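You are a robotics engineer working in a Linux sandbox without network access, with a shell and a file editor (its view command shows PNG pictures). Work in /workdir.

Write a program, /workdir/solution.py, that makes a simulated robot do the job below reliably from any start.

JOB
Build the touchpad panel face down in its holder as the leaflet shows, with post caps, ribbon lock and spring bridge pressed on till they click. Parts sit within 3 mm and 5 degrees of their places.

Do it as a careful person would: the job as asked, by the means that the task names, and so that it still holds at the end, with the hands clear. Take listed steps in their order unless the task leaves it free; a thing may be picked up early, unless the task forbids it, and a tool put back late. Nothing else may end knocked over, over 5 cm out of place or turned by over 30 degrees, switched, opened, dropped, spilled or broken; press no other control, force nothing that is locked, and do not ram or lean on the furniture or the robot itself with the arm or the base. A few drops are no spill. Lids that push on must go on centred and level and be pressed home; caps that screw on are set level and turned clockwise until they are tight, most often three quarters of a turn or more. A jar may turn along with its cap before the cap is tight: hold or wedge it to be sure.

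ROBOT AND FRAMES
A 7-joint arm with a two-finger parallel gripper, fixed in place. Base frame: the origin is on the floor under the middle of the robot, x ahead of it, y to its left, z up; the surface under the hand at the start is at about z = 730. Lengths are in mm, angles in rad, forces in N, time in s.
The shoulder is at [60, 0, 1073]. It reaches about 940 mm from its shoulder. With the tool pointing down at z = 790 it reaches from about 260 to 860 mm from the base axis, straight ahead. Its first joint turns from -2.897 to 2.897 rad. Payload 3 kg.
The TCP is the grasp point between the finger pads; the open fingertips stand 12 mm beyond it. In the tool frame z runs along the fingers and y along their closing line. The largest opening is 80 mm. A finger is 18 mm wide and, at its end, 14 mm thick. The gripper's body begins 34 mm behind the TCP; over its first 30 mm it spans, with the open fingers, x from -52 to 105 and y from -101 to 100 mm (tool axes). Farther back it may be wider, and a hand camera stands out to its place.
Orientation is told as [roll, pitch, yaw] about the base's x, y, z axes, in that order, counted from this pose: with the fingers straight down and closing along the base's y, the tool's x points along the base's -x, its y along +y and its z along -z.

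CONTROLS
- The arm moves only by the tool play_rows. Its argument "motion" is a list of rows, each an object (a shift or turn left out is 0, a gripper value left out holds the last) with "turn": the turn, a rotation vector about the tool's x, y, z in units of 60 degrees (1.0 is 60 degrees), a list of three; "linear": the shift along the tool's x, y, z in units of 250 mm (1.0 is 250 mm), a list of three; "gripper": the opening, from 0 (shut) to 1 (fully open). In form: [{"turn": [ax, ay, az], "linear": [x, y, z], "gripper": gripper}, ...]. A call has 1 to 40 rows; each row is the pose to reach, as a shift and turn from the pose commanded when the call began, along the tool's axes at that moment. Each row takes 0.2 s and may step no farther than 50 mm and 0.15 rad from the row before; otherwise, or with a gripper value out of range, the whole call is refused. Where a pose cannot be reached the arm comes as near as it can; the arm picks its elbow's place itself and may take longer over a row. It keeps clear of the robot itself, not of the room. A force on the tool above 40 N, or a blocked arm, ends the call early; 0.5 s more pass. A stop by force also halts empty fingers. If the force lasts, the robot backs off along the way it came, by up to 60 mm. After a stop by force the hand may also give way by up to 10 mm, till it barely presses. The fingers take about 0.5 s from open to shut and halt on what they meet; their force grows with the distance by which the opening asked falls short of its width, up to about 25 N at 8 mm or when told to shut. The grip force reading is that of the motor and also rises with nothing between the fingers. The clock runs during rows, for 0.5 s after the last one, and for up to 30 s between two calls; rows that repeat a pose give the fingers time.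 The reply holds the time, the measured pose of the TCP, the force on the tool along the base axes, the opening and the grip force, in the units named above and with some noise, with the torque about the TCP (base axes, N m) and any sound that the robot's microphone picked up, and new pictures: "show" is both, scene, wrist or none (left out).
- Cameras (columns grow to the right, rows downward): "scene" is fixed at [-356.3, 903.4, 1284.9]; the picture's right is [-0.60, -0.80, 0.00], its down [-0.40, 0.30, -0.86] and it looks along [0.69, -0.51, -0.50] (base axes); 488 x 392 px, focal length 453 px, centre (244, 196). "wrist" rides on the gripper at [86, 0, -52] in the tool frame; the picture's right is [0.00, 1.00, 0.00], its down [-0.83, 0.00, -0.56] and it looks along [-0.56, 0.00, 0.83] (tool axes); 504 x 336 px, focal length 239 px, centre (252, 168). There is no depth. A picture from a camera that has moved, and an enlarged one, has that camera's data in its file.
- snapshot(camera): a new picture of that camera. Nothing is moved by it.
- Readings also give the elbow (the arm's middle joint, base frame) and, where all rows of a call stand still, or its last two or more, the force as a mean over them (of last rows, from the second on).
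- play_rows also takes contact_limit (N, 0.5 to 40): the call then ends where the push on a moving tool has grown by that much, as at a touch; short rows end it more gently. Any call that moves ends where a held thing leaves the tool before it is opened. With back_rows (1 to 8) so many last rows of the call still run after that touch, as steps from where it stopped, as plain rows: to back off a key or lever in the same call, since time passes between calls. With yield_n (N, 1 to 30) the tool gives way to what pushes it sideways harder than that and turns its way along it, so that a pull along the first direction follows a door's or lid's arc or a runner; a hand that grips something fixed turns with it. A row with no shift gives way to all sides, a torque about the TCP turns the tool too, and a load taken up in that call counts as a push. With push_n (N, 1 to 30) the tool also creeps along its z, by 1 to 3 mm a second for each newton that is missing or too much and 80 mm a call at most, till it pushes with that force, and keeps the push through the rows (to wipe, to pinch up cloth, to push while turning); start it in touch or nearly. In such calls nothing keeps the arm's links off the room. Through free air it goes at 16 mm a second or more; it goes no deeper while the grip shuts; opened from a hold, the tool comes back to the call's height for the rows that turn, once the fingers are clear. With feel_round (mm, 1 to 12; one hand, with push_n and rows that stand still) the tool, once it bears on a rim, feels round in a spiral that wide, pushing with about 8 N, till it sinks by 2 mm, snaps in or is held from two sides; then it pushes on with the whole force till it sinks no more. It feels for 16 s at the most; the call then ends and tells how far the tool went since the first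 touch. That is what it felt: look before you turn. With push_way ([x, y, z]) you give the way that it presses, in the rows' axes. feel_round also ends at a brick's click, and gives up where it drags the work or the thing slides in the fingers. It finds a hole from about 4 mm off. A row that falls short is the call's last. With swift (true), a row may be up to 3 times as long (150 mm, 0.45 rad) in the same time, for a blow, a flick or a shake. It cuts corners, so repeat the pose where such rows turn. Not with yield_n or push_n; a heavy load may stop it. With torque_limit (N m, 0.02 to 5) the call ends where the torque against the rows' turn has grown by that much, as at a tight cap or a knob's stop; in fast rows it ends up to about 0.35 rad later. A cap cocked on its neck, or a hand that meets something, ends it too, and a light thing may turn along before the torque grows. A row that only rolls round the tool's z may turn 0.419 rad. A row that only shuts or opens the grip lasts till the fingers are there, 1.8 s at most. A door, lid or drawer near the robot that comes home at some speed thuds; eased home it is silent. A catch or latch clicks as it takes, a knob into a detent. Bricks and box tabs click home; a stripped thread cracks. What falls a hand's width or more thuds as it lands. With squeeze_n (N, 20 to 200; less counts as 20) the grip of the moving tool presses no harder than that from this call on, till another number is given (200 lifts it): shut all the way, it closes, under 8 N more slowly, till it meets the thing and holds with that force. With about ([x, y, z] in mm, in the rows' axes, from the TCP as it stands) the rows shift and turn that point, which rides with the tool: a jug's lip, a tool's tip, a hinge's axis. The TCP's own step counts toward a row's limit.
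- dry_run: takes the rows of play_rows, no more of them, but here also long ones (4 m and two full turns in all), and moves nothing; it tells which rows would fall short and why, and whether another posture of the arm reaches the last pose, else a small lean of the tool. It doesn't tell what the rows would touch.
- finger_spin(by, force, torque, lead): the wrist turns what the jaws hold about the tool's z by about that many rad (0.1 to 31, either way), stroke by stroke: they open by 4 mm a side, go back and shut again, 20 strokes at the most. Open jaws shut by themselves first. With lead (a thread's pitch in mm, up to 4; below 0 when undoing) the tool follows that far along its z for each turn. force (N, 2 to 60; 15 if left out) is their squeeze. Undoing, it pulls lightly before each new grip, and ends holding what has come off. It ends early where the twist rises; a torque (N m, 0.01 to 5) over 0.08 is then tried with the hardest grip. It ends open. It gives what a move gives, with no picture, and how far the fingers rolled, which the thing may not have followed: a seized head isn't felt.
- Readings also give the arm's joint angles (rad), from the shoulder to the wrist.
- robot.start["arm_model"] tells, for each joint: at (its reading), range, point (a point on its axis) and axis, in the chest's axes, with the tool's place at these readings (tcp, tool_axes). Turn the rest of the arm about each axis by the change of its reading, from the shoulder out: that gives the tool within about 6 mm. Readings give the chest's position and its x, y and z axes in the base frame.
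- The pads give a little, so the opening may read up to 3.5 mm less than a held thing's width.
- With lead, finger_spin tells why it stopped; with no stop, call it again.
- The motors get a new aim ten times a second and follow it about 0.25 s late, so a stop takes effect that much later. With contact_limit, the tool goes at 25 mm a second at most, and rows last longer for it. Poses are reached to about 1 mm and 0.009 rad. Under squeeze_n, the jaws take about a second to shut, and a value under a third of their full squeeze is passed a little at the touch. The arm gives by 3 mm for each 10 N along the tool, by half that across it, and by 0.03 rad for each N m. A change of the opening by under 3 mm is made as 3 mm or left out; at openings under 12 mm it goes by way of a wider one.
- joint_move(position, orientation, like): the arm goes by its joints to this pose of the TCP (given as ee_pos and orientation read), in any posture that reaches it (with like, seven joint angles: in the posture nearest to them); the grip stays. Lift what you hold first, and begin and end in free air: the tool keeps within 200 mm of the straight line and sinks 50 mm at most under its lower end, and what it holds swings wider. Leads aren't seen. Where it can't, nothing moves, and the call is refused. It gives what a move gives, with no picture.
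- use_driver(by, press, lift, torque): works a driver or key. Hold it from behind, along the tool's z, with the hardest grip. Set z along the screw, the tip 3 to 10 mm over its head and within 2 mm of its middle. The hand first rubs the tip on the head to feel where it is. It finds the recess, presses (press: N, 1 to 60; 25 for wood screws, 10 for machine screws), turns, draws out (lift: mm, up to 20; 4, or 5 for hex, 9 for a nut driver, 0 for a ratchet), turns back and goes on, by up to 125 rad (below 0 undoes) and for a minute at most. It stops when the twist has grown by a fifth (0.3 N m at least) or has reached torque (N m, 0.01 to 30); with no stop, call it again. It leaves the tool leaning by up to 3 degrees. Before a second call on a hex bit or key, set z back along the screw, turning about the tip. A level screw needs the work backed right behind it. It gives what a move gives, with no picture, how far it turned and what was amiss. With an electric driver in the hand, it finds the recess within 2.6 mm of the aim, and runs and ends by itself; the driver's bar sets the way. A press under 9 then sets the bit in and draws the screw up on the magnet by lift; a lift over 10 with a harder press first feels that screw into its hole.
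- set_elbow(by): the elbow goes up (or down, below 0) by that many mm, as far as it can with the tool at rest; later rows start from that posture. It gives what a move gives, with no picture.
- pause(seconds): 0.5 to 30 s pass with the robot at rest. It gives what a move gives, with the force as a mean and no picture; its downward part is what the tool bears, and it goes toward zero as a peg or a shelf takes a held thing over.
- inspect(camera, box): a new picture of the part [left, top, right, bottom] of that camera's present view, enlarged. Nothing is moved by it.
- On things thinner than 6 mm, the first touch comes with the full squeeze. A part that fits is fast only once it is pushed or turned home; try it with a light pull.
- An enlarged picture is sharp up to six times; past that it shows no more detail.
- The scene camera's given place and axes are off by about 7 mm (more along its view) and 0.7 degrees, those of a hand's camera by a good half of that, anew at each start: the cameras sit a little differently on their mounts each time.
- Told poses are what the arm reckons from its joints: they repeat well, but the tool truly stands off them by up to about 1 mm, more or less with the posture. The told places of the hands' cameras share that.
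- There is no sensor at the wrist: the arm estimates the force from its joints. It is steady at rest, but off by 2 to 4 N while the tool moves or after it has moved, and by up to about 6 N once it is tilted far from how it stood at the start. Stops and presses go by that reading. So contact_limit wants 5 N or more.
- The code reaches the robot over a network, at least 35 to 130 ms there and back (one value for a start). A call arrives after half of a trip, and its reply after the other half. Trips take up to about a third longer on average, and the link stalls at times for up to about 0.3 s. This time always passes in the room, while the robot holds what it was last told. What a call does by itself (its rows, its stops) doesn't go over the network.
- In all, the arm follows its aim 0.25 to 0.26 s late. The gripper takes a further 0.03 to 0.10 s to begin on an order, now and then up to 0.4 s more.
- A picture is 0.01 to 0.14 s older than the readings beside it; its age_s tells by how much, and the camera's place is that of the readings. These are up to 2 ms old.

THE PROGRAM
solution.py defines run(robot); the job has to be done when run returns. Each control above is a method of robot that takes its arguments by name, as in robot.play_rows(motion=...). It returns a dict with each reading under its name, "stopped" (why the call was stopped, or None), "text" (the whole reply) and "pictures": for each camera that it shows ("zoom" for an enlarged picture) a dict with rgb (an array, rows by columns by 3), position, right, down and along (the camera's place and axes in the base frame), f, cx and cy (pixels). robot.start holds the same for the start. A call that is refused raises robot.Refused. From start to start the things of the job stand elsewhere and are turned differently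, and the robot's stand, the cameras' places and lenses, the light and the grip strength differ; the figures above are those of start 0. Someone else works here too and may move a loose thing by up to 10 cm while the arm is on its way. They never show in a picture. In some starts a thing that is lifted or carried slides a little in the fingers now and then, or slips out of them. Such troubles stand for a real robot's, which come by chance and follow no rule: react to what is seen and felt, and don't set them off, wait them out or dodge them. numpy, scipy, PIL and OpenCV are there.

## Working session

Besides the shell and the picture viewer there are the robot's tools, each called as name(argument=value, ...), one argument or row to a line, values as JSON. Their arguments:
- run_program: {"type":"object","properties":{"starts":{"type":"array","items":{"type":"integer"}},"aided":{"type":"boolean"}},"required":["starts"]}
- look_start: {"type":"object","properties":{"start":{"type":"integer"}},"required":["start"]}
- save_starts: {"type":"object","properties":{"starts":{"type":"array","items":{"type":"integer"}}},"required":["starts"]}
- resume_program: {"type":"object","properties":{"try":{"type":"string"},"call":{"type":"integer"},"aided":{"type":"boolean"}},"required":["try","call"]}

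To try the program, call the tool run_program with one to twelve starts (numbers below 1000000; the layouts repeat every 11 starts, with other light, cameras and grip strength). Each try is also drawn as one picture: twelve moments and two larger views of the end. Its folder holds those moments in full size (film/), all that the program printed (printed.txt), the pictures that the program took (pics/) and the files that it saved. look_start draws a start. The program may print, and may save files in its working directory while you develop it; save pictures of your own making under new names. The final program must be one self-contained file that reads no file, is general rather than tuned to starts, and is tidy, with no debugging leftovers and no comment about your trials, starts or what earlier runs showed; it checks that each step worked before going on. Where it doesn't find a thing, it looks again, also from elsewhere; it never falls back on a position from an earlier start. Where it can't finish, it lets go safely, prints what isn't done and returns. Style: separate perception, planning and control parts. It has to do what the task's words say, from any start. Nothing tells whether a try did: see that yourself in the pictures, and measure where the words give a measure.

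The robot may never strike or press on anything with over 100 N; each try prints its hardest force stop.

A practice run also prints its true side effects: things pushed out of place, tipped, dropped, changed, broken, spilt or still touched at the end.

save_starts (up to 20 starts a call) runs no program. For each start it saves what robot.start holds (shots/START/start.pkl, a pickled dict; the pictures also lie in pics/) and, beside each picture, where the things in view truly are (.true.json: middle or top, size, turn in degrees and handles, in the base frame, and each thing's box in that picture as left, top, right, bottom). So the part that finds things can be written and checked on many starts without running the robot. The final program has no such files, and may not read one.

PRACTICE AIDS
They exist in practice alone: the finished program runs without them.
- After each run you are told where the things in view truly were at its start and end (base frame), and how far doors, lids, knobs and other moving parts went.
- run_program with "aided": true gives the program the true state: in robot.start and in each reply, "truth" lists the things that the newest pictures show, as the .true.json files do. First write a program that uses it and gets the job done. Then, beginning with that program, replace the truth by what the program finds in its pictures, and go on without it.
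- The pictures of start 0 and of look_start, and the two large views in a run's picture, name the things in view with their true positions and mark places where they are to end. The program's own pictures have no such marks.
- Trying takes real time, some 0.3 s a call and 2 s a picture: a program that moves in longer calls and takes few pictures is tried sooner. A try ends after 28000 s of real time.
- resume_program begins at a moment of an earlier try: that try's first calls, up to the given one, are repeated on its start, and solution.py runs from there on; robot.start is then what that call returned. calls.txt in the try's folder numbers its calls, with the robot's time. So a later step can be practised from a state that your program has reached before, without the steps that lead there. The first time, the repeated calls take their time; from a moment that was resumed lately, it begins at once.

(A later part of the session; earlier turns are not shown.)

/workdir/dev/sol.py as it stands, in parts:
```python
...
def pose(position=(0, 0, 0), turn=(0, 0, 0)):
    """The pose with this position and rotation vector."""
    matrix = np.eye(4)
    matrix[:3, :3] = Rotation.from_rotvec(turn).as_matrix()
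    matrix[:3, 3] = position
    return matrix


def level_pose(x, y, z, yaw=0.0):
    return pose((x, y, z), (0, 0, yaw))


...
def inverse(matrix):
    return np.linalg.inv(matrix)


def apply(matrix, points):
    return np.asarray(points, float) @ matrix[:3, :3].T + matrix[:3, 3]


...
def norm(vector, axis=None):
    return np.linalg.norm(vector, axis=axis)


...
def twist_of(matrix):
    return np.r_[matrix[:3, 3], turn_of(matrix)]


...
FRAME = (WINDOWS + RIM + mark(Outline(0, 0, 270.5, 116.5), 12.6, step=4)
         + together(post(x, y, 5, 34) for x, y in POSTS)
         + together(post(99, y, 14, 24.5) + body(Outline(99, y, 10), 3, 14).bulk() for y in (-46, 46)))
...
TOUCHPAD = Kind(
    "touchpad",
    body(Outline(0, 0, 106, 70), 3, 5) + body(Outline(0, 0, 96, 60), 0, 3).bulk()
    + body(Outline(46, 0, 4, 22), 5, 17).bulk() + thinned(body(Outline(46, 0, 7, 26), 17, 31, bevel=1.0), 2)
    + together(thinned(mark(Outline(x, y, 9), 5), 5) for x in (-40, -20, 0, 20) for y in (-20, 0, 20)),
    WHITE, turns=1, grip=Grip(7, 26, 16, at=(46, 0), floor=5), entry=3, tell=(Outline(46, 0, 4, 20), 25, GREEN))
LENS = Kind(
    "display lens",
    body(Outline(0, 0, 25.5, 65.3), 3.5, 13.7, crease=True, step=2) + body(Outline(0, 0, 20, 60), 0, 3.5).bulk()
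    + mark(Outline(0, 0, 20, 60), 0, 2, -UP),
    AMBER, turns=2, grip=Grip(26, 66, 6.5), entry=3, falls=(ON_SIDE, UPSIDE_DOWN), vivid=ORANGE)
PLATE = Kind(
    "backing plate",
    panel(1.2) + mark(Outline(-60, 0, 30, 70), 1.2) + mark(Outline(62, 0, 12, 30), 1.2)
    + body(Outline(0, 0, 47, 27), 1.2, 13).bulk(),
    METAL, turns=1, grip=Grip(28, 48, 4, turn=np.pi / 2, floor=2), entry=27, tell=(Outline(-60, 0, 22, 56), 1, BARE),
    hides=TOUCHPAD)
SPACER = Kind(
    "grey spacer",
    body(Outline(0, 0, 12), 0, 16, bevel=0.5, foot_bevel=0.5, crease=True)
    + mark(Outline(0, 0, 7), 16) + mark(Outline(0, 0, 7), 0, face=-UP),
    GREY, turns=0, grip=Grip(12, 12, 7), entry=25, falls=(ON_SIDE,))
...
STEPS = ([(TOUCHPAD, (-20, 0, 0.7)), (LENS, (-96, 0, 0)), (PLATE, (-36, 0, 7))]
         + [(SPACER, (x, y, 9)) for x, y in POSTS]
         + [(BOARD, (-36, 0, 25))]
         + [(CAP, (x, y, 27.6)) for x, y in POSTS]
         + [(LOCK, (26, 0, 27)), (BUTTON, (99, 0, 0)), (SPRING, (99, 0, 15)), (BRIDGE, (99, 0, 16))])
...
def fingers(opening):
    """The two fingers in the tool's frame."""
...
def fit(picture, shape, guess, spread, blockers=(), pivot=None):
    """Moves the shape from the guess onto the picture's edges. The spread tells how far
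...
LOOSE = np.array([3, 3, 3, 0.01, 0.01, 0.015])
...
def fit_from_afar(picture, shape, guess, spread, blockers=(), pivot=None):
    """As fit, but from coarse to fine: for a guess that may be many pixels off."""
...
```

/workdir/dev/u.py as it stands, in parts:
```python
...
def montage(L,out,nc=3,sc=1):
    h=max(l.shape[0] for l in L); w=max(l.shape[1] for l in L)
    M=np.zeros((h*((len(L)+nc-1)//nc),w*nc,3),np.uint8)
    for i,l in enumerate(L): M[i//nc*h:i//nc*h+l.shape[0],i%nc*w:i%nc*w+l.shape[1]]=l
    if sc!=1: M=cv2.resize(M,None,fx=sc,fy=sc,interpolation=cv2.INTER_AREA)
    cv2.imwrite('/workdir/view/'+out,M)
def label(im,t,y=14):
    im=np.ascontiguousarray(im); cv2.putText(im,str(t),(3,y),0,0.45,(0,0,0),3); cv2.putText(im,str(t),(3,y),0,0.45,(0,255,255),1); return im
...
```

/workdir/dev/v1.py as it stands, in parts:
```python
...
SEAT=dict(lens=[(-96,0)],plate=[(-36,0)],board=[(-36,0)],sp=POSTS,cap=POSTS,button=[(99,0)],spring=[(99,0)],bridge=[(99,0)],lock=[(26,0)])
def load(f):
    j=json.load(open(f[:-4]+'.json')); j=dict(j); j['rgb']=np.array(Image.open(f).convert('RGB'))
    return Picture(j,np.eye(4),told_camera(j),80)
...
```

run_program(
  starts=[140,141,142,143,144,145,146,147,148,149,150],
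)

```text
start 140: the program ran to its end; ended at 487 s after 360 calls; force stops 0; side effects: none; picture: runs/036_start140/film.png
truly, at the start (base frame, mm): display lens middle [462.0, 498.0, 737.0], turned 158.0 degrees; touchpad middle [648.0, -140.0, 745.0], turned 161.0 degrees; backing plate middle [663.0, 397.0, 736.0], turned -170.0 degrees; circuit board middle [483.0, 345.0, 742.0], turned -86.0 degrees; grey spacer middle [455.0, -117.0, 738.0], turned -112.0 degrees; grey spacer middle [476.0, -177.0, 738.0], turned -133.0 degrees; grey spacer middle [439.0, 113.0, 738.0], turned 57.0 degrees; grey spacer middle [482.0, -6.0, 738.0], turned 120.0 degrees; door button middle [543.0, -130.0, 742.0], turned 170.0 degrees; button spring middle [777.0, 45.0, 738.0], turned -52.0 degrees; post cap middle [525.0, 15.0, 736.0], turned 66.0 degrees; post cap middle [483.0, -211.0, 736.0], turned 89.0 degrees; post cap middle [545.0, 101.0, 736.0], turned -120.0 degrees; post cap middle [776.0, 133.0, 736.0], turned -79.0 degrees; ribbon lock middle [508.0, 152.0, 737.0], turned 172.0 degrees; spring bridge middle [638.0, -268.0, 743.0], turned -71.0 degrees
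truly, at the end (base frame, mm): display lens middle [655.0, 207.0, 743.0], turned 90.0 degrees; backing plate middle [654.0, 146.0, 750.0], turned -90.0 degrees; circuit board middle [655.0, 147.0, 773.0], turned -90.0 degrees; grey spacer middle [611.0, 61.0, 753.0], turned -99.0 degrees; grey spacer middle [697.0, 61.0, 753.0], turned -72.0 degrees; grey spacer middle [698.0, 231.0, 753.0], turned 132.0 degrees; grey spacer middle [612.0, 231.0, 753.0], turned -151.0 degrees; door button middle [655.0, 11.0, 748.0], turned -90.0 degrees; button spring middle [655.0, 11.0, 759.0], turned -68.0 degrees; post cap middle [612.0, 61.0, 770.0], turned 68.0 degrees; post cap middle [698.0, 61.0, 770.0], turned 119.0 degrees; post cap middle [612.0, 231.0, 770.0], turned -135.0 degrees; post cap middle [698.0, 231.0, 770.0], turned -94.0 degrees; ribbon lock middle [655.0, 85.0, 770.0], turned 90.0 degrees; spring bridge middle [655.0, 11.0, 765.0], turned -90.0 degrees; panel frame middle [655.0, 110.0, 753.0], turned -90.0 degrees
The touchpad panel is built.

start 141: the program ran to its end; ended at 516 s after 372 calls; force stops 0; side effects: none; picture: runs/036_start141/film.png
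truly, at the start (base frame, mm): display lens middle [11.0, 614.0, 737.0], turned -17.0 degrees; touchpad middle [672.0, 293.0, 745.0], turned 163.0 degrees; backing plate middle [257.0, 766.0, 736.0], turned 51.0 degrees; circuit board middle [164.0, 562.0, 742.0], turned 141.0 degrees; grey spacer middle [114.0, 481.0, 738.0], turned 175.0 degrees; grey spacer middle [417.0, 229.0, 738.0], turned -21.0 degrees; grey spacer middle [133.0, 429.0, 738.0], turned 105.0 degrees; grey spacer middle [571.0, 209.0, 738.0], turned -120.0 degrees; door button middle [559.0, 473.0, 742.0], turned 97.0 degrees; button spring middle [344.0, 217.0, 738.0], turned 120.0 degrees; post cap middle [511.0, 262.0, 736.0], turned -64.0 degrees; post cap middle [382.0, 310.0, 736.0], turned 127.0 degrees; post cap middle [236.0, 381.0, 736.0], turned -178.0 degrees; post cap middle [571.0, 127.0, 736.0], turned 58.0 degrees; ribbon lock middle [526.0, 92.0, 737.0], turned -1.0 degrees; spring bridge middle [718.0, 101.0, 743.0], turned -166.0 degrees
truly, at the end (base frame, mm): display lens middle [353.0, 502.0, 743.0], turned -45.0 degrees; backing plate middle [395.0, 459.0, 750.0], turned -45.0 degrees; circuit board middle [396.0, 459.0, 773.0], turned -45.0 degrees; grey spacer middle [425.0, 369.0, 753.0], turned 131.0 degrees; grey spacer middle [305.0, 489.0, 753.0], turned 84.0 degrees; grey spacer middle [485.0, 430.0, 753.0], turned -89.0 degrees; door button middle [491.0, 364.0, 748.0], turned 135.0 degrees; button spring middle [491.0, 364.0, 759.0], turned 134.0 degrees; post cap middle [425.0, 369.0, 770.0], turned 14.0 degrees; post cap middle [305.0, 489.0, 770.0], turned 126.0 degrees; post cap middle [365.0, 550.0, 770.0], turned 164.0 degrees; post cap middle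 [486.0, 430.0, 770.0], turned 87.0 degrees; ribbon lock middle [440.0, 416.0, 770.0], turned -45.0 degrees; spring bridge middle [491.0, 364.0, 765.0], turned -45.0 degrees; panel frame middle [421.0, 434.0, 753.0], turned -45.0 degrees; leaflet middle [627.0, 641.0, 863.0], turned -43.0 degrees
The touchpad panel is built.

start 142: the program ran to its end; ended at 613 s after 420 calls; force stops 0; side effects: none; picture: runs/036_start142/film.png
truly, at the start (base frame, mm): display lens middle [-13.0, 567.0, 737.0], turned -116.0 degrees; touchpad middle [568.0, 212.0, 745.0], turned -128.0 degrees; backing plate middle [327.0, 717.0, 736.0], turned 5.0 degrees; circuit board middle [195.0, 532.0, 742.0], turned 123.0 degrees; grey spacer middle [493.0, 529.0, 738.0], turned 150.0 degrees; grey spacer middle [268.0, 374.0, 738.0], turned -92.0 degrees; grey spacer middle [351.0, 269.0, 738.0], turned 103.0 degrees; grey spacer middle [549.0, 469.0, 738.0], turned -67.0 degrees; door button middle [744.0, 140.0, 742.0], turned -130.0 degrees; post cap middle [443.0, 566.0, 736.0], turned -97.0 degrees; post cap middle [386.0, 250.0, 736.0], turned -96.0 degrees; post cap middle [579.0, 73.0, 736.0], turned 7.0 degrees; post cap middle [604.0, 422.0, 736.0], turned -101.0 degrees; ribbon lock middle [672.0, 264.0, 737.0], turned -109.0 degrees; spring bridge middle [644.0, 38.0, 743.0], turned -81.0 degrees; blue plug middle [21.0, 676.0, 736.0], turned -45.0 degrees
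truly, at the end (base frame, mm): display lens middle [388.0, 466.0, 743.0], turned 135.0 degrees; backing plate middle [430.0, 424.0, 750.0], turned -45.0 degrees; circuit board middle [431.0, 424.0, 773.0], turned -45.0 degrees; grey spacer middle [340.0, 453.0, 753.0], turned 154.0 degrees; grey spacer middle [400.0, 515.0, 753.0], turned -20.0 degrees; grey spacer middle [521.0, 394.0, 753.0], turned 110.0 degrees; grey spacer middle [460.0, 333.0, 753.0], turned -67.0 degrees; door button middle [526.0, 328.0, 748.0], turned -45.0 degrees; button spring middle [526.0, 327.0, 759.0], turned 76.0 degrees; post cap middle [340.0, 453.0, 770.0], turned -82.0 degrees; post cap middle [400.0, 514.0, 770.0], turned -97.0 degrees; post cap middle [521.0, 394.0, 770.0], turned 79.0 degrees; post cap middle [460.0, 333.0, 770.0], turned -103.0 degrees; ribbon lock middle [474.0, 380.0, 770.0], turned -45.0 degrees; spring bridge middle [526.0, 328.0, 765.0], turned -45.0 degrees; panel frame middle [456.0, 398.0, 753.0], turned -45.0 degrees
Trouble: the backing plate slipped out of the fingers.
Trouble: the grey spacer could not be gripped.
The touchpad panel is built.

start 143: the program ran to its end; ended at 613 s after 430 calls; force stops 0; side effects: none; picture: runs/036_start143/film.png
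truly, at the start (base frame, mm): display lens middle [241.0, 592.0, 737.0], turned 75.0 degrees; touchpad middle [641.0, 350.0, 745.0], turned -137.0 degrees; backing plate middle [283.0, 810.0, 736.0], turned -48.0 degrees; circuit board middle [96.0, 582.0, 742.0], turned 134.0 degrees; grey spacer middle [234.0, 349.0, 738.0], turned 11.0 degrees; grey spacer middle [174.0, 639.0, 738.0], turned 27.0 degrees; grey spacer middle [533.0, 219.0, 738.0], turned -106.0 degrees; grey spacer middle [178.0, 465.0, 738.0], turned -37.0 degrees; door button middle [730.0, 271.0, 742.0], turned -16.0 degrees; button spring middle [379.0, 309.0, 738.0], turned 77.0 degrees; post cap middle [625.0, 245.0, 736.0], turned -14.0 degrees; post cap middle [537.0, 120.0, 736.0], turned -29.0 degrees; post cap middle [276.0, 414.0, 736.0], turned -27.0 degrees; post cap middle [331.0, 239.0, 736.0], turned 96.0 degrees; ribbon lock middle [275.0, 327.0, 737.0], turned -74.0 degrees; spring bridge middle [652.0, 155.0, 743.0], turned -136.0 degrees
truly, at the end (base frame, mm): display lens middle [352.0, 502.0, 743.0], turned 135.0 degrees; backing plate middle [395.0, 460.0, 750.0], turned -45.0 degrees; circuit board middle [395.0, 459.0, 773.0], turned -45.0 degrees; grey spacer middle [304.0, 489.0, 753.0], turned -49.0 degrees; grey spacer middle [425.0, 369.0, 753.0], turned -3.0 degrees; grey spacer middle [486.0, 430.0, 753.0], turned -91.0 degrees; grey spacer middle [365.0, 550.0, 753.0], turned 23.0 degrees; door button middle [490.0, 364.0, 748.0], turned -45.0 degrees; button spring middle [491.0, 364.0, 759.0], turned 88.0 degrees; post cap middle [425.0, 369.0, 770.0], turned -20.0 degrees; post cap middle [485.0, 430.0, 770.0], turned -81.0 degrees; post cap middle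 [304.0, 489.0, 770.0], turned -41.0 degrees; post cap middle [364.0, 550.0, 770.0], turned 101.0 degrees; ribbon lock middle [439.0, 415.0, 770.0], turned -45.0 degrees; spring bridge middle [490.0, 364.0, 765.0], turned -45.0 degrees; panel frame middle [420.0, 434.0, 753.0], turned -45.0 degrees
Trouble: the post cap slipped out of the fingers.
The touchpad panel is built.

start 144: the program ran to its end; ended at 551 s after 377 calls; force stops 0; side effects: none; picture: runs/036_start144/film.png
truly, at the start (base frame, mm): display lens middle [214.0, 591.0, 737.0], turned 73.0 degrees; touchpad middle [709.0, 273.0, 745.0], turned 166.0 degrees; backing plate middle [301.0, 727.0, 736.0], turned 83.0 degrees; circuit board middle [249.0, 387.0, 742.0], turned -60.0 degrees; grey spacer middle [424.0, 122.0, 738.0], turned 34.0 degrees; grey spacer middle [286.0, 510.0, 738.0], turned -55.0 degrees; grey spacer middle [600.0, 474.0, 738.0], turned 86.0 degrees; grey spacer middle [457.0, 194.0, 738.0], turned -81.0 degrees; door button middle [832.0, 178.0, 742.0], turned 145.0 degrees; post cap middle [363.0, 259.0, 736.0], turned 156.0 degrees; post cap middle [634.0, -60.0, 736.0], turned -157.0 degrees; post cap middle [444.0, 252.0, 736.0], turned 24.0 degrees; post cap middle [556.0, 418.0, 736.0], turned 138.0 degrees; ribbon lock middle [689.0, 22.0, 737.0], turned -45.0 degrees; spring bridge middle [608.0, 163.0, 743.0], turned 93.0 degrees; panel frame middle [491.0, 363.0, 753.0], turned -45.0 degrees
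truly, at the end (base frame, mm): display lens middle [423.0, 431.0, 743.0], turned -45.0 degrees; backing plate middle [465.0, 389.0, 750.0], turned -45.0 degrees; circuit board middle [466.0, 389.0, 773.0], turned -45.0 degrees; grey spacer middle [556.0, 360.0, 753.0], turned 75.0 degrees; grey spacer middle [435.0, 480.0, 753.0], turned -70.0 degrees; grey spacer middle [375.0, 419.0, 753.0], turned 84.0 degrees; grey spacer middle [496.0, 299.0, 753.0], turned -69.0 degrees; door button middle [561.0, 294.0, 748.0], turned 135.0 degrees; button spring middle [562.0, 294.0, 759.0], turned -24.0 degrees; post cap middle [435.0, 479.0, 770.0], turned 156.0 degrees; post cap middle [495.0, 299.0, 770.0], turned -111.0 degrees; post cap middle [374.0, 418.0, 770.0], turned 40.0 degrees; post cap middle [556.0, 360.0, 770.0], turned -45.0 degrees; ribbon lock middle [510.0, 345.0, 770.0], turned -45.0 degrees; spring bridge middle [561.0, 294.0, 765.0], turned 135.0 degrees; panel frame middle [491.0, 364.0, 753.0], turned -45.0 degrees
The touchpad panel is built.

start 145: the program ran to its end; ended at 541 s after 385 calls; force stops 0; side effects: none; picture: runs/036_start145/film.png
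truly, at the start (base frame, mm): display lens middle [550.0, 605.0, 737.0], turned -160.0 degrees; touchpad middle [739.0, -159.0, 745.0], turned 172.0 degrees; backing plate middle [691.0, 537.0, 736.0], turned -175.0 degrees; circuit board middle [477.0, 422.0, 742.0], turned 107.0 degrees; grey spacer middle [460.0, 551.0, 738.0], turned -138.0 degrees; grey spacer middle [469.0, 42.0, 738.0], turned 122.0 degrees; grey spacer middle [460.0, -85.0, 738.0], turned -66.0 degrees; grey spacer middle [630.0, 410.0, 738.0], turned 153.0 degrees; door button middle [666.0, -33.0, 742.0], turned -68.0 degrees; button spring middle [409.0, -216.0, 738.0], turned -32.0 degrees; post cap middle [537.0, -87.0, 736.0], turned 42.0 degrees; post cap middle [571.0, -117.0, 736.0], turned -95.0 degrees; post cap middle [484.0, -16.0, 736.0], turned -154.0 degrees; ribbon lock middle [611.0, -103.0, 737.0], turned -179.0 degrees; spring bridge middle [387.0, -85.0, 743.0], turned 8.0 degrees; panel frame middle [604.0, 160.0, 753.0], turned -90.0 degrees
truly, at the end (base frame, mm): display lens middle [605.0, 256.0, 743.0], turned 90.0 degrees; backing plate middle [605.0, 197.0, 750.0], turned -90.0 degrees; circuit board middle [605.0, 197.0, 773.0], turned -90.0 degrees; grey spacer middle [562.0, 112.0, 753.0], turned 147.0 degrees; grey spacer middle [562.0, 282.0, 753.0], turned 120.0 degrees; grey spacer middle [648.0, 112.0, 753.0], turned -52.0 degrees; grey spacer middle [648.0, 282.0, 753.0], turned -150.0 degrees; door button middle [605.0, 62.0, 748.0], turned -91.0 degrees; button spring middle [605.0, 61.0, 759.0], turned -3.0 degrees; post cap middle [648.0, 282.0, 770.0], turned 58.0 degrees; post cap middle [562.0, 112.0, 770.0], turned -79.0 degrees; post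 cap middle [648.0, 112.0, 770.0], turned -34.0 degrees; post cap middle [562.0, 282.0, 770.0], turned -154.0 degrees; ribbon lock middle [605.0, 135.0, 770.0], turned -90.0 degrees; spring bridge middle [605.0, 62.0, 765.0], turned 90.0 degrees; panel frame middle [605.0, 161.0, 753.0], turned -90.0 degrees
The touchpad panel is built.

start 146: the program ran to its end; ended at 517 s after 377 calls; force stops 0; side effects: none; picture: runs/036_start146/film.png
truly, at the start (base frame, mm): display lens middle [35.0, 533.0, 737.0], turned 175.0 degrees; touchpad middle [618.0, 279.0, 745.0], turned -52.0 degrees; backing plate middle [259.0, 791.0, 736.0], turned 61.0 degrees; circuit board middle [179.0, 594.0, 742.0], turned 130.0 degrees; grey spacer middle [325.0, 297.0, 738.0], turned -162.0 degrees; grey spacer middle [357.0, 732.0, 738.0], turned 72.0 degrees; grey spacer middle [309.0, 391.0, 738.0], turned -51.0 degrees; grey spacer middle [347.0, 327.0, 738.0], turned 116.0 degrees; door button middle [695.0, 104.0, 742.0], turned -131.0 degrees; button spring middle [729.0, 217.0, 738.0], turned 92.0 degrees; post cap middle [521.0, 484.0, 736.0], turned 104.0 degrees; post cap middle [445.0, 138.0, 736.0], turned 138.0 degrees; post cap middle [455.0, 573.0, 736.0], turned -37.0 degrees; post cap middle [449.0, 243.0, 736.0], turned -129.0 degrees; ribbon lock middle [262.0, 316.0, 737.0], turned 126.0 degrees; spring bridge middle [555.0, 222.0, 743.0], turned 46.0 degrees
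truly, at the end (base frame, mm): display lens middle [353.0, 502.0, 743.0], turned 135.0 degrees; backing plate middle [396.0, 460.0, 750.0], turned -45.0 degrees; circuit board middle [396.0, 460.0, 773.0], turned -45.0 degrees; grey spacer middle [486.0, 430.0, 753.0], turned -159.0 degrees; grey spacer middle [426.0, 369.0, 753.0], turned 70.0 degrees; grey spacer middle [305.0, 490.0, 753.0], turned 22.0 degrees; grey spacer middle [366.0, 550.0, 753.0], turned -155.0 degrees; door button middle [491.0, 365.0, 748.0], turned -45.0 degrees; button spring middle [491.0, 365.0, 759.0], turned 121.0 degrees; post cap middle [305.0, 489.0, 770.0], turned 112.0 degrees; post cap middle [486.0, 430.0, 770.0], turned 167.0 degrees; post cap middle [366.0, 550.0, 770.0], turned -8.0 degrees; post cap middle [425.0, 369.0, 770.0], turned -113.0 degrees; ribbon lock middle [440.0, 416.0, 770.0], turned 135.0 degrees; spring bridge middle [491.0, 364.0, 765.0], turned 135.0 degrees; panel frame middle [421.0, 434.0, 753.0], turned -45.0 degrees
The touchpad panel is built.

start 147: the program ran to its end; ended at 579 s after 405 calls; force stops 0; side effects: none; picture: runs/036_start147/film.png
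truly, at the start (base frame, mm): display lens middle [82.0, 639.0, 737.0], turned -140.0 degrees; touchpad middle [790.0, 368.0, 745.0], turned 46.0 degrees; backing plate middle [322.0, 819.0, 736.0], turned 70.0 degrees; circuit board middle [257.0, 525.0, 742.0], turned -121.0 degrees; grey spacer middle [664.0, 499.0, 738.0], turned -90.0 degrees; grey spacer middle [411.0, 695.0, 738.0], turned 91.0 degrees; grey spacer middle [402.0, 436.0, 738.0], turned 145.0 degrees; grey spacer middle [422.0, 379.0, 738.0], turned 175.0 degrees; door button middle [549.0, 209.0, 742.0], turned -142.0 degrees; button spring middle [664.0, 350.0, 738.0], turned -117.0 degrees; post cap middle [675.0, 261.0, 736.0], turned -158.0 degrees; post cap middle [600.0, 245.0, 736.0], turned -114.0 degrees; post cap middle [515.0, 637.0, 736.0], turned -47.0 degrees; post cap middle [769.0, 450.0, 736.0], turned 112.0 degrees; ribbon lock middle [442.0, 255.0, 737.0], turned -150.0 degrees; spring bridge middle [769.0, 217.0, 743.0], turned 25.0 degrees
truly, at the end (base frame, mm): display lens middle [458.0, 538.0, 743.0], turned 135.0 degrees; backing plate middle [501.0, 496.0, 750.0], turned -45.0 degrees; circuit board middle [501.0, 497.0, 773.0], turned -45.0 degrees; grey spacer middle [591.0, 467.0, 753.0], turned -89.0 degrees; grey spacer middle [531.0, 406.0, 753.0], turned 71.0 degrees; grey spacer middle [410.0, 525.0, 753.0], turned 145.0 degrees; grey spacer middle [471.0, 587.0, 753.0], turned 175.0 degrees; door button middle [596.0, 401.0, 748.0], turned -45.0 degrees; button spring middle [597.0, 400.0, 759.0], turned -42.0 degrees; post cap middle [530.0, 405.0, 770.0], turned -147.0 degrees; post cap middle [471.0, 586.0, 770.0], turned -100.0 degrees; post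 cap middle [410.0, 525.0, 770.0], turned -30.0 degrees; post cap middle [591.0, 466.0, 770.0], turned 156.0 degrees; ribbon lock middle [544.0, 453.0, 770.0], turned 134.0 degrees; spring bridge middle [596.0, 400.0, 765.0], turned 135.0 degrees; panel frame middle [526.0, 470.0, 753.0], turned -45.0 degrees
The touchpad panel is built.

start 148: the program ran to its end; ended at 558 s after 416 calls; force stops 0; side effects: none; picture: runs/036_start148/film.png
truly, at the start (base frame, mm): display lens middle [389.0, 677.0, 737.0], turned -50.0 degrees; touchpad middle [689.0, 320.0, 745.0], turned -25.0 degrees; backing plate middle [305.0, 829.0, 736.0], turned 90.0 degrees; circuit board middle [202.0, 552.0, 742.0], turned -27.0 degrees; grey spacer middle [360.0, 420.0, 738.0], turned 22.0 degrees; grey spacer middle [401.0, 372.0, 738.0], turned 110.0 degrees; grey spacer middle [623.0, 258.0, 738.0], turned -140.0 degrees; grey spacer middle [497.0, 306.0, 738.0], turned 125.0 degrees; door button middle [824.0, 219.0, 742.0], turned 114.0 degrees; button spring middle [671.0, 145.0, 738.0], turned 97.0 degrees; post cap middle [553.0, 308.0, 736.0], turned -105.0 degrees; post cap middle [437.0, 422.0, 736.0], turned 27.0 degrees; post cap middle [326.0, 388.0, 736.0], turned -11.0 degrees; ribbon lock middle [605.0, 541.0, 737.0], turned -156.0 degrees; spring bridge middle [547.0, 223.0, 743.0], turned -124.0 degrees
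truly, at the end (base frame, mm): display lens middle [423.0, 574.0, 743.0], turned -45.0 degrees; backing plate middle [466.0, 531.0, 750.0], turned -45.0 degrees; circuit board middle [466.0, 532.0, 773.0], turned -45.0 degrees; grey spacer middle [375.0, 561.0, 753.0], turned 44.0 degrees; grey spacer middle [436.0, 622.0, 753.0], turned -159.0 degrees; grey spacer middle [556.0, 502.0, 753.0], turned -123.0 degrees; grey spacer middle [495.0, 441.0, 753.0], turned 124.0 degrees; door button middle [561.0, 436.0, 748.0], turned 135.0 degrees; button spring middle [561.0, 435.0, 759.0], turned 126.0 degrees; post cap middle [495.0, 441.0, 770.0], turned -120.0 degrees; post cap middle [375.0, 561.0, 770.0], turned 27.0 degrees; post cap middle [556.0, 502.0, 770.0], turned 19.0 degrees; post cap middle [436.0, 622.0, 770.0], turned -26.0 degrees; ribbon lock middle [510.0, 488.0, 770.0], turned 134.0 degrees; spring bridge middle [561.0, 436.0, 765.0], turned -45.0 degrees; panel frame middle [491.0, 506.0, 753.0], turned -45.0 degrees
The touchpad panel is built.

start 149: the program ran to its end; ended at 625 s after 424 calls; force stops 0; side effects: none; picture: runs/036_start149/film.png
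truly, at the start (base frame, mm): display lens middle [333.0, 573.0, 737.0], turned -5.0 degrees; touchpad middle [641.0, 178.0, 745.0], turned -132.0 degrees; backing plate middle [238.0, 684.0, 736.0], turned 69.0 degrees; circuit board middle [80.0, 473.0, 742.0], turned 125.0 degrees; grey spacer middle [406.0, 532.0, 738.0], turned -61.0 degrees; grey spacer middle [182.0, 349.0, 738.0], turned -89.0 degrees; grey spacer middle [280.0, 228.0, 738.0], turned 75.0 degrees; grey spacer middle [324.0, 248.0, 738.0], turned 26.0 degrees; door button middle [528.0, 197.0, 742.0], turned 128.0 degrees; button spring middle [778.0, 58.0, 738.0], turned 172.0 degrees; post cap middle [502.0, -23.0, 736.0], turned 32.0 degrees; post cap middle [555.0, -12.0, 736.0], turned -20.0 degrees; post cap middle [320.0, 311.0, 736.0], turned -157.0 degrees; post cap middle [482.0, 36.0, 736.0], turned 27.0 degrees; ribbon lock middle [822.0, 294.0, 737.0], turned 123.0 degrees; spring bridge middle [731.0, 0.0, 743.0], turned 92.0 degrees
truly, at the end (base frame, mm): backing plate middle [395.0, 389.0, 750.0], turned -45.0 degrees; circuit board middle [396.0, 389.0, 773.0], turned -45.0 degrees; grey spacer middle [305.0, 419.0, 753.0], turned -72.0 degrees; grey spacer middle [486.0, 360.0, 753.0], turned 69.0 degrees; grey spacer middle [425.0, 299.0, 753.0], turned 24.0 degrees; door button middle [490.0, 294.0, 748.0], turned 135.0 degrees; button spring middle [490.0, 294.0, 759.0], turned -98.0 degrees; post cap middle [425.0, 299.0, 770.0], turned 77.0 degrees; post cap middle [486.0, 359.0, 770.0], turned 25.0 degrees; post cap middle [305.0, 419.0, 770.0], turned -157.0 degrees; post cap middle [366.0, 480.0, 770.0], turned 72.0 degrees; ribbon lock middle [440.0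, 345.0, 770.0], turned 135.0 degrees; spring bridge middle [491.0, 294.0, 765.0], turned 135.0 degrees; panel frame middle [421.0, 364.0, 753.0], turned -45.0 degrees; leaflet middle [664.0, 498.0, 863.0], turned -40.0 degrees
Trouble: the display lens slipped out of the fingers.
The touchpad panel is built.

start 150: the program ran to its end; ended at 575 s after 411 calls; force stops 0; side effects: none; picture: runs/036_start150/film.png
truly, at the start (base frame, mm): display lens middle [116.0, 657.0, 737.0], turned 57.0 degrees; touchpad middle [650.0, 213.0, 745.0], turned -144.0 degrees; backing plate middle [318.0, 804.0, 736.0], turned -17.0 degrees; circuit board middle [233.0, 570.0, 742.0], turned 53.0 degrees; grey spacer middle [117.0, 585.0, 738.0], turned -66.0 degrees; grey spacer middle [581.0, 643.0, 738.0], turned 50.0 degrees; grey spacer middle [436.0, 398.0, 738.0], turned -152.0 degrees; grey spacer middle [504.0, 649.0, 738.0], turned 9.0 degrees; door button middle [594.0, 309.0, 742.0], turned 124.0 degrees; button spring middle [286.0, 478.0, 738.0], turned 100.0 degrees; post cap middle [390.0, 370.0, 736.0], turned -137.0 degrees; post cap middle [639.0, 531.0, 736.0], turned 67.0 degrees; post cap middle [757.0, 208.0, 736.0], turned -155.0 degrees; post cap middle [746.0, 496.0, 736.0], turned -124.0 degrees; ribbon lock middle [378.0, 321.0, 737.0], turned 8.0 degrees; spring bridge middle [752.0, 91.0, 743.0], turned -158.0 degrees
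truly, at the end (base frame, mm): backing plate middle [466.0, 530.0, 750.0], turned -45.0 degrees; circuit board middle [467.0, 530.0, 773.0], turned -45.0 degrees; grey spacer middle [496.0, 440.0, 753.0], turned -115.0 degrees; grey spacer middle [557.0, 501.0, 753.0], turned 53.0 degrees; grey spacer middle [437.0, 621.0, 753.0], turned -66.0 degrees; grey spacer middle [376.0, 560.0, 753.0], turned -7.0 degrees; door button middle [561.0, 435.0, 748.0], turned 135.0 degrees; button spring middle [561.0, 436.0, 759.0], turned 86.0 degrees; post cap middle [436.0, 621.0, 770.0], turned -136.0 degrees; post cap middle [375.0, 560.0, 770.0], turned 69.0 degrees; post cap middle [496.0, 440.0, 770.0], turned -125.0 degrees; post cap middle [557.0, 501.0, 770.0], turned -107.0 degrees; ribbon lock middle [511.0, 486.0, 770.0], turned -45.0 degrees; spring bridge middle [562.0, 435.0, 765.0], turned -45.0 degrees; panel frame middle [491.0, 505.0, 753.0], turned -45.0 degrees; leaflet middle [660.0, 791.0, 863.0], turned -47.0 degrees
The touchpad panel is built.
```

```bash
cd /workdir/dev; cat > v3.py <<'EOF'
exec(open('v1.py').read().split('tiles=[]')[0])
END={
140:"lens 655 207 743 90;plate 654 146 750 -90;board 655 147 773 -90;sp 611 61 753;sp 697 61 753;sp 698 231 753;sp 612 231 753;button 655 11 748 -90;spring 655 11 759;cap 612 61 770;cap 698 61 770;cap 612 231 770;cap 698 231 770;lock 655 85 770 90;bridge 655 11 765 -90;frame 655 110 753 -90",
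141:"lens 353 502 743 -45;plate 395 459 750 -45;board 396 459 773 -45;sp 425 369 753;sp 305 489 753;sp 485 430 753;button 491 364 748 135;spring 491 364 759;cap 425 369 770;cap 305 489 770;cap 365 550 770;cap 486 430 770;lock 440 416 770 -45;bridge 491 364 765 -45;frame 421 434 753 -45",
142:"lens 388 466 743 135;plate 430 424 750 -45;board 431 424 773 -45;sp 340 453 753;sp 400 515 753;sp 521 394 753;sp 460 333 753;button 526 328 748 -45;spring 526 327 759;cap 340 453 770;cap 400 514 770;cap 521 394 770;cap 460 333 770;lock 474 380 770 -45;bridge 526 328 765 -45;frame 456 398 753 -45",
143:"lens 352 502 743 135;plate 395 460 750 -45;board 395 459 773 -45;sp 304 489 753;sp 425 369 753;sp 486 430 753;sp 365 550 753;button 490 364 748 -45;spring 491 364 759;cap 425 369 770;cap 485 430 770;cap 304 489 770;cap 364 550 770;lock 439 415 770 -45;bridge 490 364 765 -45;frame 420 434 753 -45",
144:"lens 423 431 743 -45;plate 465 389 750 -45;board 466 389 773 -45;sp 556 360 753;sp 435 480 753;sp 375 419 753;sp 496 299 753;button 561 294 748 135;spring 562 294 759;cap 435 479 770;cap 495 299 770;cap 374 418 770;cap 556 360 770;lock 510 345 770 -45;bridge 561 294 765 135;frame 491 364 753 -45",
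145:"lens 605 256 743 90;plate 605 197 750 -90;board 605 197 773 -90;sp 562 112 753;sp 562 282 753;sp 648 112 753;sp 648 282 753;button 605 62 748 -91;spring 605 61 759;cap 648 282 770;cap 562 112 770;cap 648 112 770;cap 562 282 770;lock 605 135 770 -90;bridge 605 62 765 90;frame 605 161 753 -90",
146:"lens 353 502 743 135;plate 396 460 750 -45;board 396 460 773 -45;sp 486 430 753;sp 426 369 753;sp 305 490 753;sp 366 550 753;button 491 365 748 -45;spring 491 365 759;cap 305 489 770;cap 486 430 770;cap 366 550 770;cap 425 369 770;lock 440 416 770 135;bridge 491 364 765 135;frame 421 434 753 -45",
147:"lens 458 538 743 135;plate 501 496 750 -45;board 501 497 773 -45;sp 591 467 753;sp 531 406 753;sp 410 525 753;sp 471 587 753;button 596 401 748 -45;spring 597 400 759;cap 530 405 770;cap 471 586 770;cap 410 525 770;cap 591 466 770;lock 544 453 770 134;bridge 596 400 765 135;frame 526 470 753 -45",
148:"lens 423 574 743 -45;plate 466 531 750 -45;board 466 532 773 -45;sp 375 561 753;sp 436 622 753;sp 556 502 753;sp 495 441 753;button 561 436 748 135;spring 561 435 759;cap 495 441 770;cap 375 561 770;cap 556 502 770;cap 436 622 770;lock 510 488 770 134;bridge 561 436 765 -45;frame 491 506 753 -45",
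149:"plate 395 389 750 -45;board 396 389 773 -45;sp 305 419 753;sp 486 360 753;sp 425 299 753;button 490 294 748 135;spring 490 294 759;cap 425 299 770;cap 486 359 770;cap 305 419 770;cap 366 480 770;lock 440 345 770 135;bridge 491 294 765 135;frame 421 364 753 -45",
150:"plate 466 530 750 -45;board 467 530 773 -45;sp 496 440 753;sp 557 501 753;sp 437 621 753;sp 376 560 753;button 561 435 748 135;spring 561 436 759;cap 436 621 770;cap 375 560 770;cap 496 440 770;cap 557 501 770;lock 511 486 770 -45;bridge 562 435 765 -45;frame 491 505 753 -45"}
M=pose((86,0,-52)); M[:3,:3]=Rotation.from_matrix(np.c_[[0,1,0],[-.83,0,-.56],[-.56,0,.83]]).as_matrix()
tiles=[];zt=[]
for s,t in END.items():
    R=[(w[0],*map(float,w[1:])) for w in (x.split() for x in t.split(';'))]
    f=R[-1]; F=level_pose(f[1],f[2],736,np.radians(f[4]))
    worst=max((min(norm(apply(inverse(F),r[1:4])[:2]-q) for q in SEAT[r[0]]),r[0]) for r in R[:-1])
    yaw=max(abs((r[4]-f[4]+90)%180-90) for r in R[:-1] if len(r)>4)
    files=sorted(glob.glob(f'/workdir/runs/036_start{s}/pics/*_wrist.png')+glob.glob(f'/workdir/runs/036_start{s}/pics/*_zoom.png'))
    P=[load(fn) for fn in files[8:]]; out=[]
    for k,(kind,seat) in enumerate(STEPS[:7]):
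        res=[]
        for p in P:
            tool=p.camera@inverse(M); q=apply(inverse(F),tool[:3,3])-seat
            if norm(q[:2])>(55 if kind is TOUCHPAD else 10) or not 55<q[2]<95: continue
            if kind in (SPACER,PLATE): res.append((0,0,p)); continue
            hand=(fingers(60),tool); earlier=[(kk.shape,F@pose(ss)) for kk,ss in STEPS[:k]]
            fr=fit_from_afar(p,FRAME,F,LOOSE*1.5,[hand,(kind.shape,F@pose(seat))]+earlier)
            g=fr.pose@pose(seat); o=fit(p,kind.shape,g,(1.5,1.5,1,.005,.005,.03),[hand]+earlier)
            res.append((o.support*(fr.support>.6),twist_of(inverse(g)@o.pose),p))
        if not res: out.append(kind.name+' no picture'); continue
        b=max(res,key=lambda r:r[0])
        if kind is TOUCHPAD or (kind is LENS and s>148): out.append('%s %.1f mm %.1f deg'%(kind.name,norm(b[1][:3]),np.degrees(abs(b[1][5]))))
        im=label(cv2.resize(b[2].rgb[:,:,::-1],(504,336),interpolation=cv2.INTER_AREA),f'{s} {kind.name}')
        if kind is LENS: tiles.append(im)
        if kind is SPACER and s in (141,142,149): zt.append(im)
    print(s,'truth: worst %.1f mm (%s), %d deg | pictures:'%(*worst,yaw),' | '.join(out),flush=True)
montage(tiles+[np.zeros_like(im)]*(12-len(tiles))+zt,'v1.png',4,.6)
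EOF
python3 v3.py
```

```text
140 truth: worst 1.0 mm (sp), 0 deg | pictures: touchpad 0.8 mm 0.1 deg
141 truth: worst 1.1 mm (sp), 0 deg | pictures: touchpad 1.2 mm 0.6 deg
142 truth: worst 1.3 mm (sp), 0 deg | pictures: touchpad 0.8 mm 0.1 deg
143 truth: worst 1.0 mm (spring), 0 deg | pictures: touchpad 1.4 mm 0.3 deg
144 truth: worst 1.6 mm (cap), 0 deg | pictures: touchpad 1.8 mm 0.4 deg
145 truth: worst 1.0 mm (spring), 1 deg | pictures: touchpad 0.8 mm 0.0 deg
146 truth: worst 1.0 mm (spring), 0 deg | pictures: touchpad 1.0 mm 0.5 deg
147 truth: worst 1.6 mm (board), 1 deg | pictures: touchpad 0.9 mm 0.1 deg
148 truth: worst 1.0 mm (spring), 1 deg | pictures: touchpad 1.2 mm 0.4 deg
149 truth: worst 1.0 mm (spring), 0 deg | pictures: touchpad 0.9 mm 0.3 deg | display lens 4.7 mm 0.1 deg
150 truth: worst 1.7 mm (lock), 0 deg | pictures: touchpad 1.4 mm 0.5 deg | display lens 0.3 mm 0.1 deg
```

View /workdir/view/v1.png

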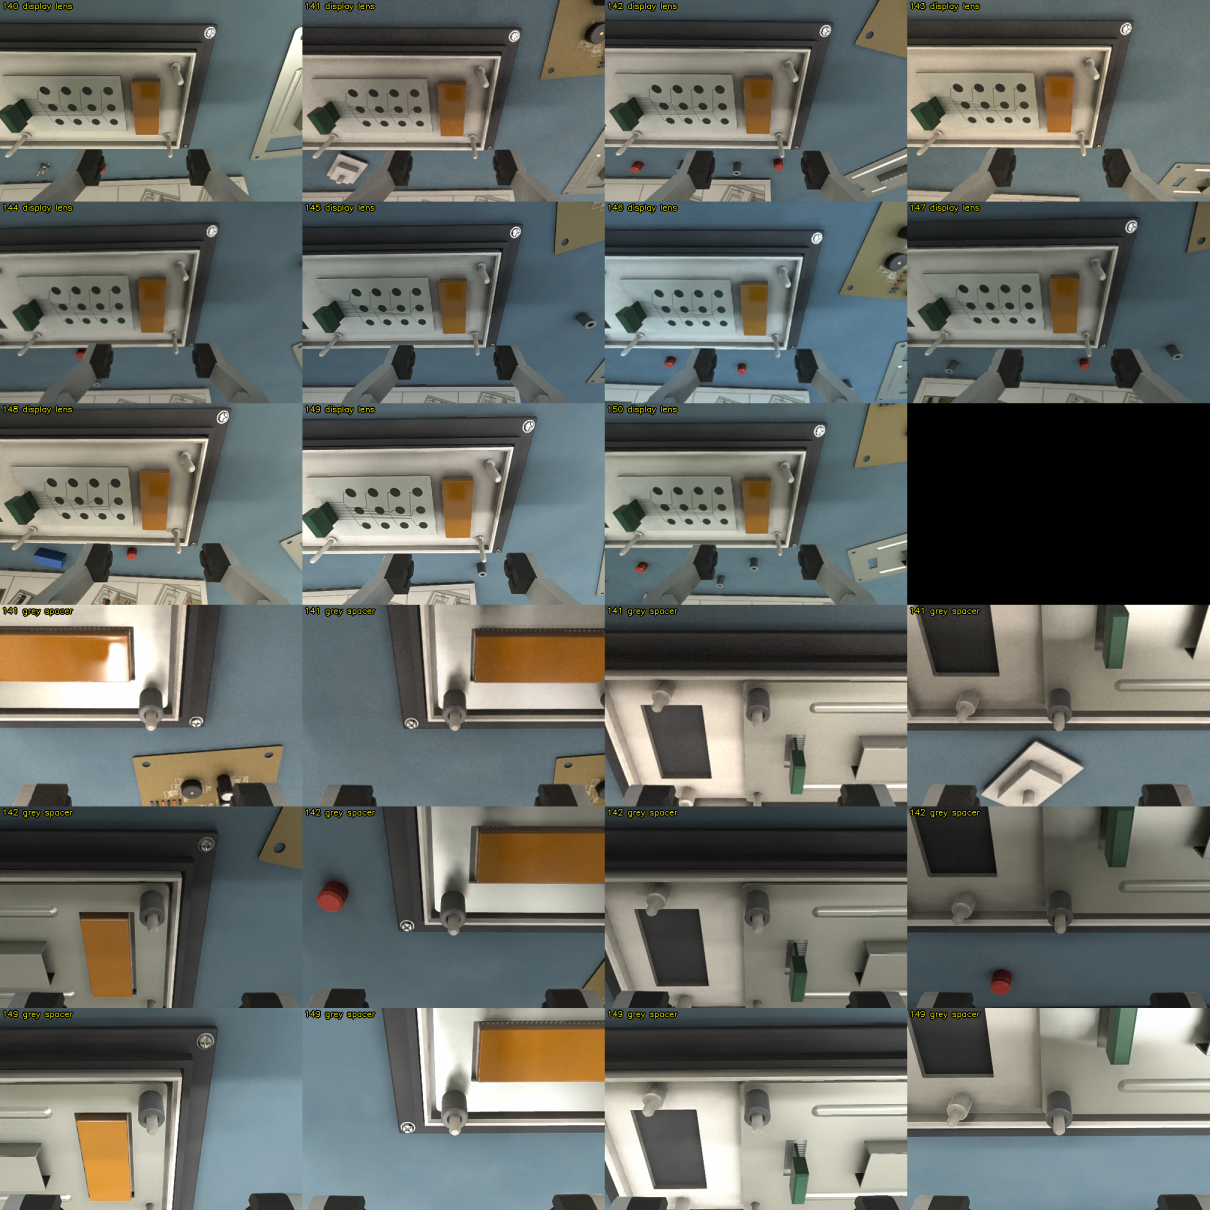

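```bash
cd /workdir; cat > solution.py <<'EOF'
def run(robot):
    for t in robot.snapshot(camera="wrist")["truth"]:
        if t["name"] in ("display lens", "touchpad", "panel frame", "backing plate"):
            print(t)
EOF
cd dev; python3 - <<'EOF'
exec(open('v1.py').read().split('tiles=[]')[0])
F=level_pose(421,364,736,np.radians(-45))
M=pose((86,0,-52)); M[:3,:3]=Rotation.from_matrix(np.c_[[0,1,0],[-.83,0,-.56],[-.56,0,.83]]).as_matrix()
calls=[l.split() for l in open('/workdir/runs/036_start149/calls.txt') if l.split()[-1] in('snapshot','inspect')]
files=[f for f in sorted(glob.glob('/workdir/runs/036_start149/pics/*.png')) if '/000_' not in f]
print(len(calls),len(files))
for c,fn in zip(calls,files):
    q=apply(inverse(F),(load(fn).camera@inverse(M))[:3,3]).round()
    if abs(q[0]+121)<6 and abs(abs(q[1])-43)<6: print(c,fn.split('/')[-1],q)
EOF
```

```text
85 85
['130', '195.3', 's', 'inspect'] 153_zoom.png [-121.  -46.   60.]
['136', '204.0', 's', 'inspect'] 159_zoom.png [-122.  -45.   83.]
['148', '219.0', 's', 'inspect'] 173_zoom.png [-121.   41.   60.]
['155', '228.7', 's', 'inspect'] 180_zoom.png [-121.   41.   83.]
['229', '323.7', 's', 'inspect'] 261_zoom.png [-120.  -45.   56.]
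['237', '334.3', 's', 'inspect'] 269_zoom.png [-121.  -45.   94.]
['249', '350.4', 's', 'inspect'] 282_zoom.png [-121.   41.   55.]
['259', '363.3', 's', 'inspect'] 293_zoom.png [-121.   41.   92.]
```

resume_program(
  try="036_start149",
  call=154,
  aided=true,
)

```text
start 149: the program ran to its end; ended at 229 s after 1 calls; force stops 0; side effects: none; picture: runs/037_start149/film.png
truly, at the start (base frame, mm): display lens middle [333.0, 573.0, 737.0], turned -5.0 degrees; touchpad middle [641.0, 178.0, 745.0], turned -132.0 degrees; backing plate middle [238.0, 684.0, 736.0], turned 69.0 degrees; circuit board middle [80.0, 473.0, 742.0], turned 125.0 degrees; grey spacer middle [406.0, 532.0, 738.0], turned -61.0 degrees; grey spacer middle [182.0, 349.0, 738.0], turned -89.0 degrees; grey spacer middle [280.0, 228.0, 738.0], turned 75.0 degrees; grey spacer middle [324.0, 248.0, 738.0], turned 26.0 degrees; door button middle [528.0, 197.0, 742.0], turned 128.0 degrees; button spring middle [778.0, 58.0, 738.0], turned 172.0 degrees; post cap middle [502.0, -23.0, 736.0], turned 32.0 degrees; post cap middle [555.0, -12.0, 736.0], turned -20.0 degrees; post cap middle [320.0, 311.0, 736.0], turned -157.0 degrees; post cap middle [482.0, 36.0, 736.0], turned 27.0 degrees; ribbon lock middle [822.0, 294.0, 737.0], turned 123.0 degrees; spring bridge middle [731.0, 0.0, 743.0], turned 92.0 degrees
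truly, at the end (base frame, mm): display lens middle [352.0, 431.0, 743.0], turned -45.0 degrees; touchpad middle [406.0, 378.0, 752.0], turned -45.0 degrees; backing plate middle [395.0, 389.0, 750.0], turned -45.0 degrees; circuit board middle [80.0, 473.0, 742.0], turned 125.0 degrees; grey spacer middle [304.0, 419.0, 753.0], turned -72.0 degrees; grey spacer middle [365.0, 480.0, 753.0], turned -28.0 degrees; grey spacer middle [280.0, 228.0, 738.0], turned 75.0 degrees; grey spacer middle [324.0, 248.0, 738.0], turned 26.0 degrees; door button middle [528.0, 197.0, 742.0], turned 128.0 degrees; post cap middle [502.0, -23.0, 736.0], turned 32.0 degrees; post cap middle [555.0, -12.0, 736.0], turned -20.0 degrees; post cap middle [320.0, 311.0, 736.0], turned -157.0 degrees; post cap middle [482.0, 36.0, 736.0], turned 27.0 degrees; ribbon lock middle [822.0, 294.0, 737.0], turned 123.0 degrees; spring bridge middle [731.0, 0.0, 743.0], turned 92.0 degrees; panel frame middle [420.0, 364.0, 753.0], turned -45.0 degrees
{'name': 'display lens', 'centre': [352.0, 431.0, 743.0], 'size': [26.0, 66.0, 14.0], 'yaw': -45.0, 'tilt': 0, 'foot_top_z': [736.0, 750.0]}
{'name': 'touchpad', 'centre': [406.0, 378.0, 752.0], 'size': [106.0, 70.0, 31.0], 'yaw': -45.0, 'tilt': 0, 'foot_top_z': [737.0, 768.0]}
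{'name': 'backing plate', 'centre': [395.0, 389.0, 750.0], 'size': [186.0, 104.0, 13.0], 'yaw': -45.0, 'tilt': 0, 'foot_top_z': [743.0, 756.0]}
{'name': 'panel frame', 'centre': [420.0, 364.0, 753.0], 'size': [270.0, 116.0, 34.0], 'yaw': -45.0, 'tilt': 0, 'foot_top_z': [736.0, 770.0]}
```

```bash
cd /workdir; cp solution_final.py solution.py; cmp solution.py runs/036_start150/solution.py && cmp solution.py runs/034_start129/solution.py && echo identical; python3 -m py_compile solution.py && echo compiles; grep -n -i -E "dbg|truth|\bopen\(|pickle|start [0-9]|trial|TODO" solution.py; grep -c "" solution.py; grep -h Trouble runs/034_*/printed.txt runs/036_*/printed.txt | sort | uniq -c
```

```text
identical
compiles
2243
      1 Trouble: the backing plate could not be gripped.
      1 Trouble: the backing plate slipped out of the fingers.
      1 Trouble: the display lens slipped out of the fingers.
      1 Trouble: the door button slipped out of the fingers.
      1 Trouble: the grey spacer could not be gripped.
      1 Trouble: the post cap slipped out of the fingers.
      1 Trouble: the touchpad slipped out of the fingers.
```

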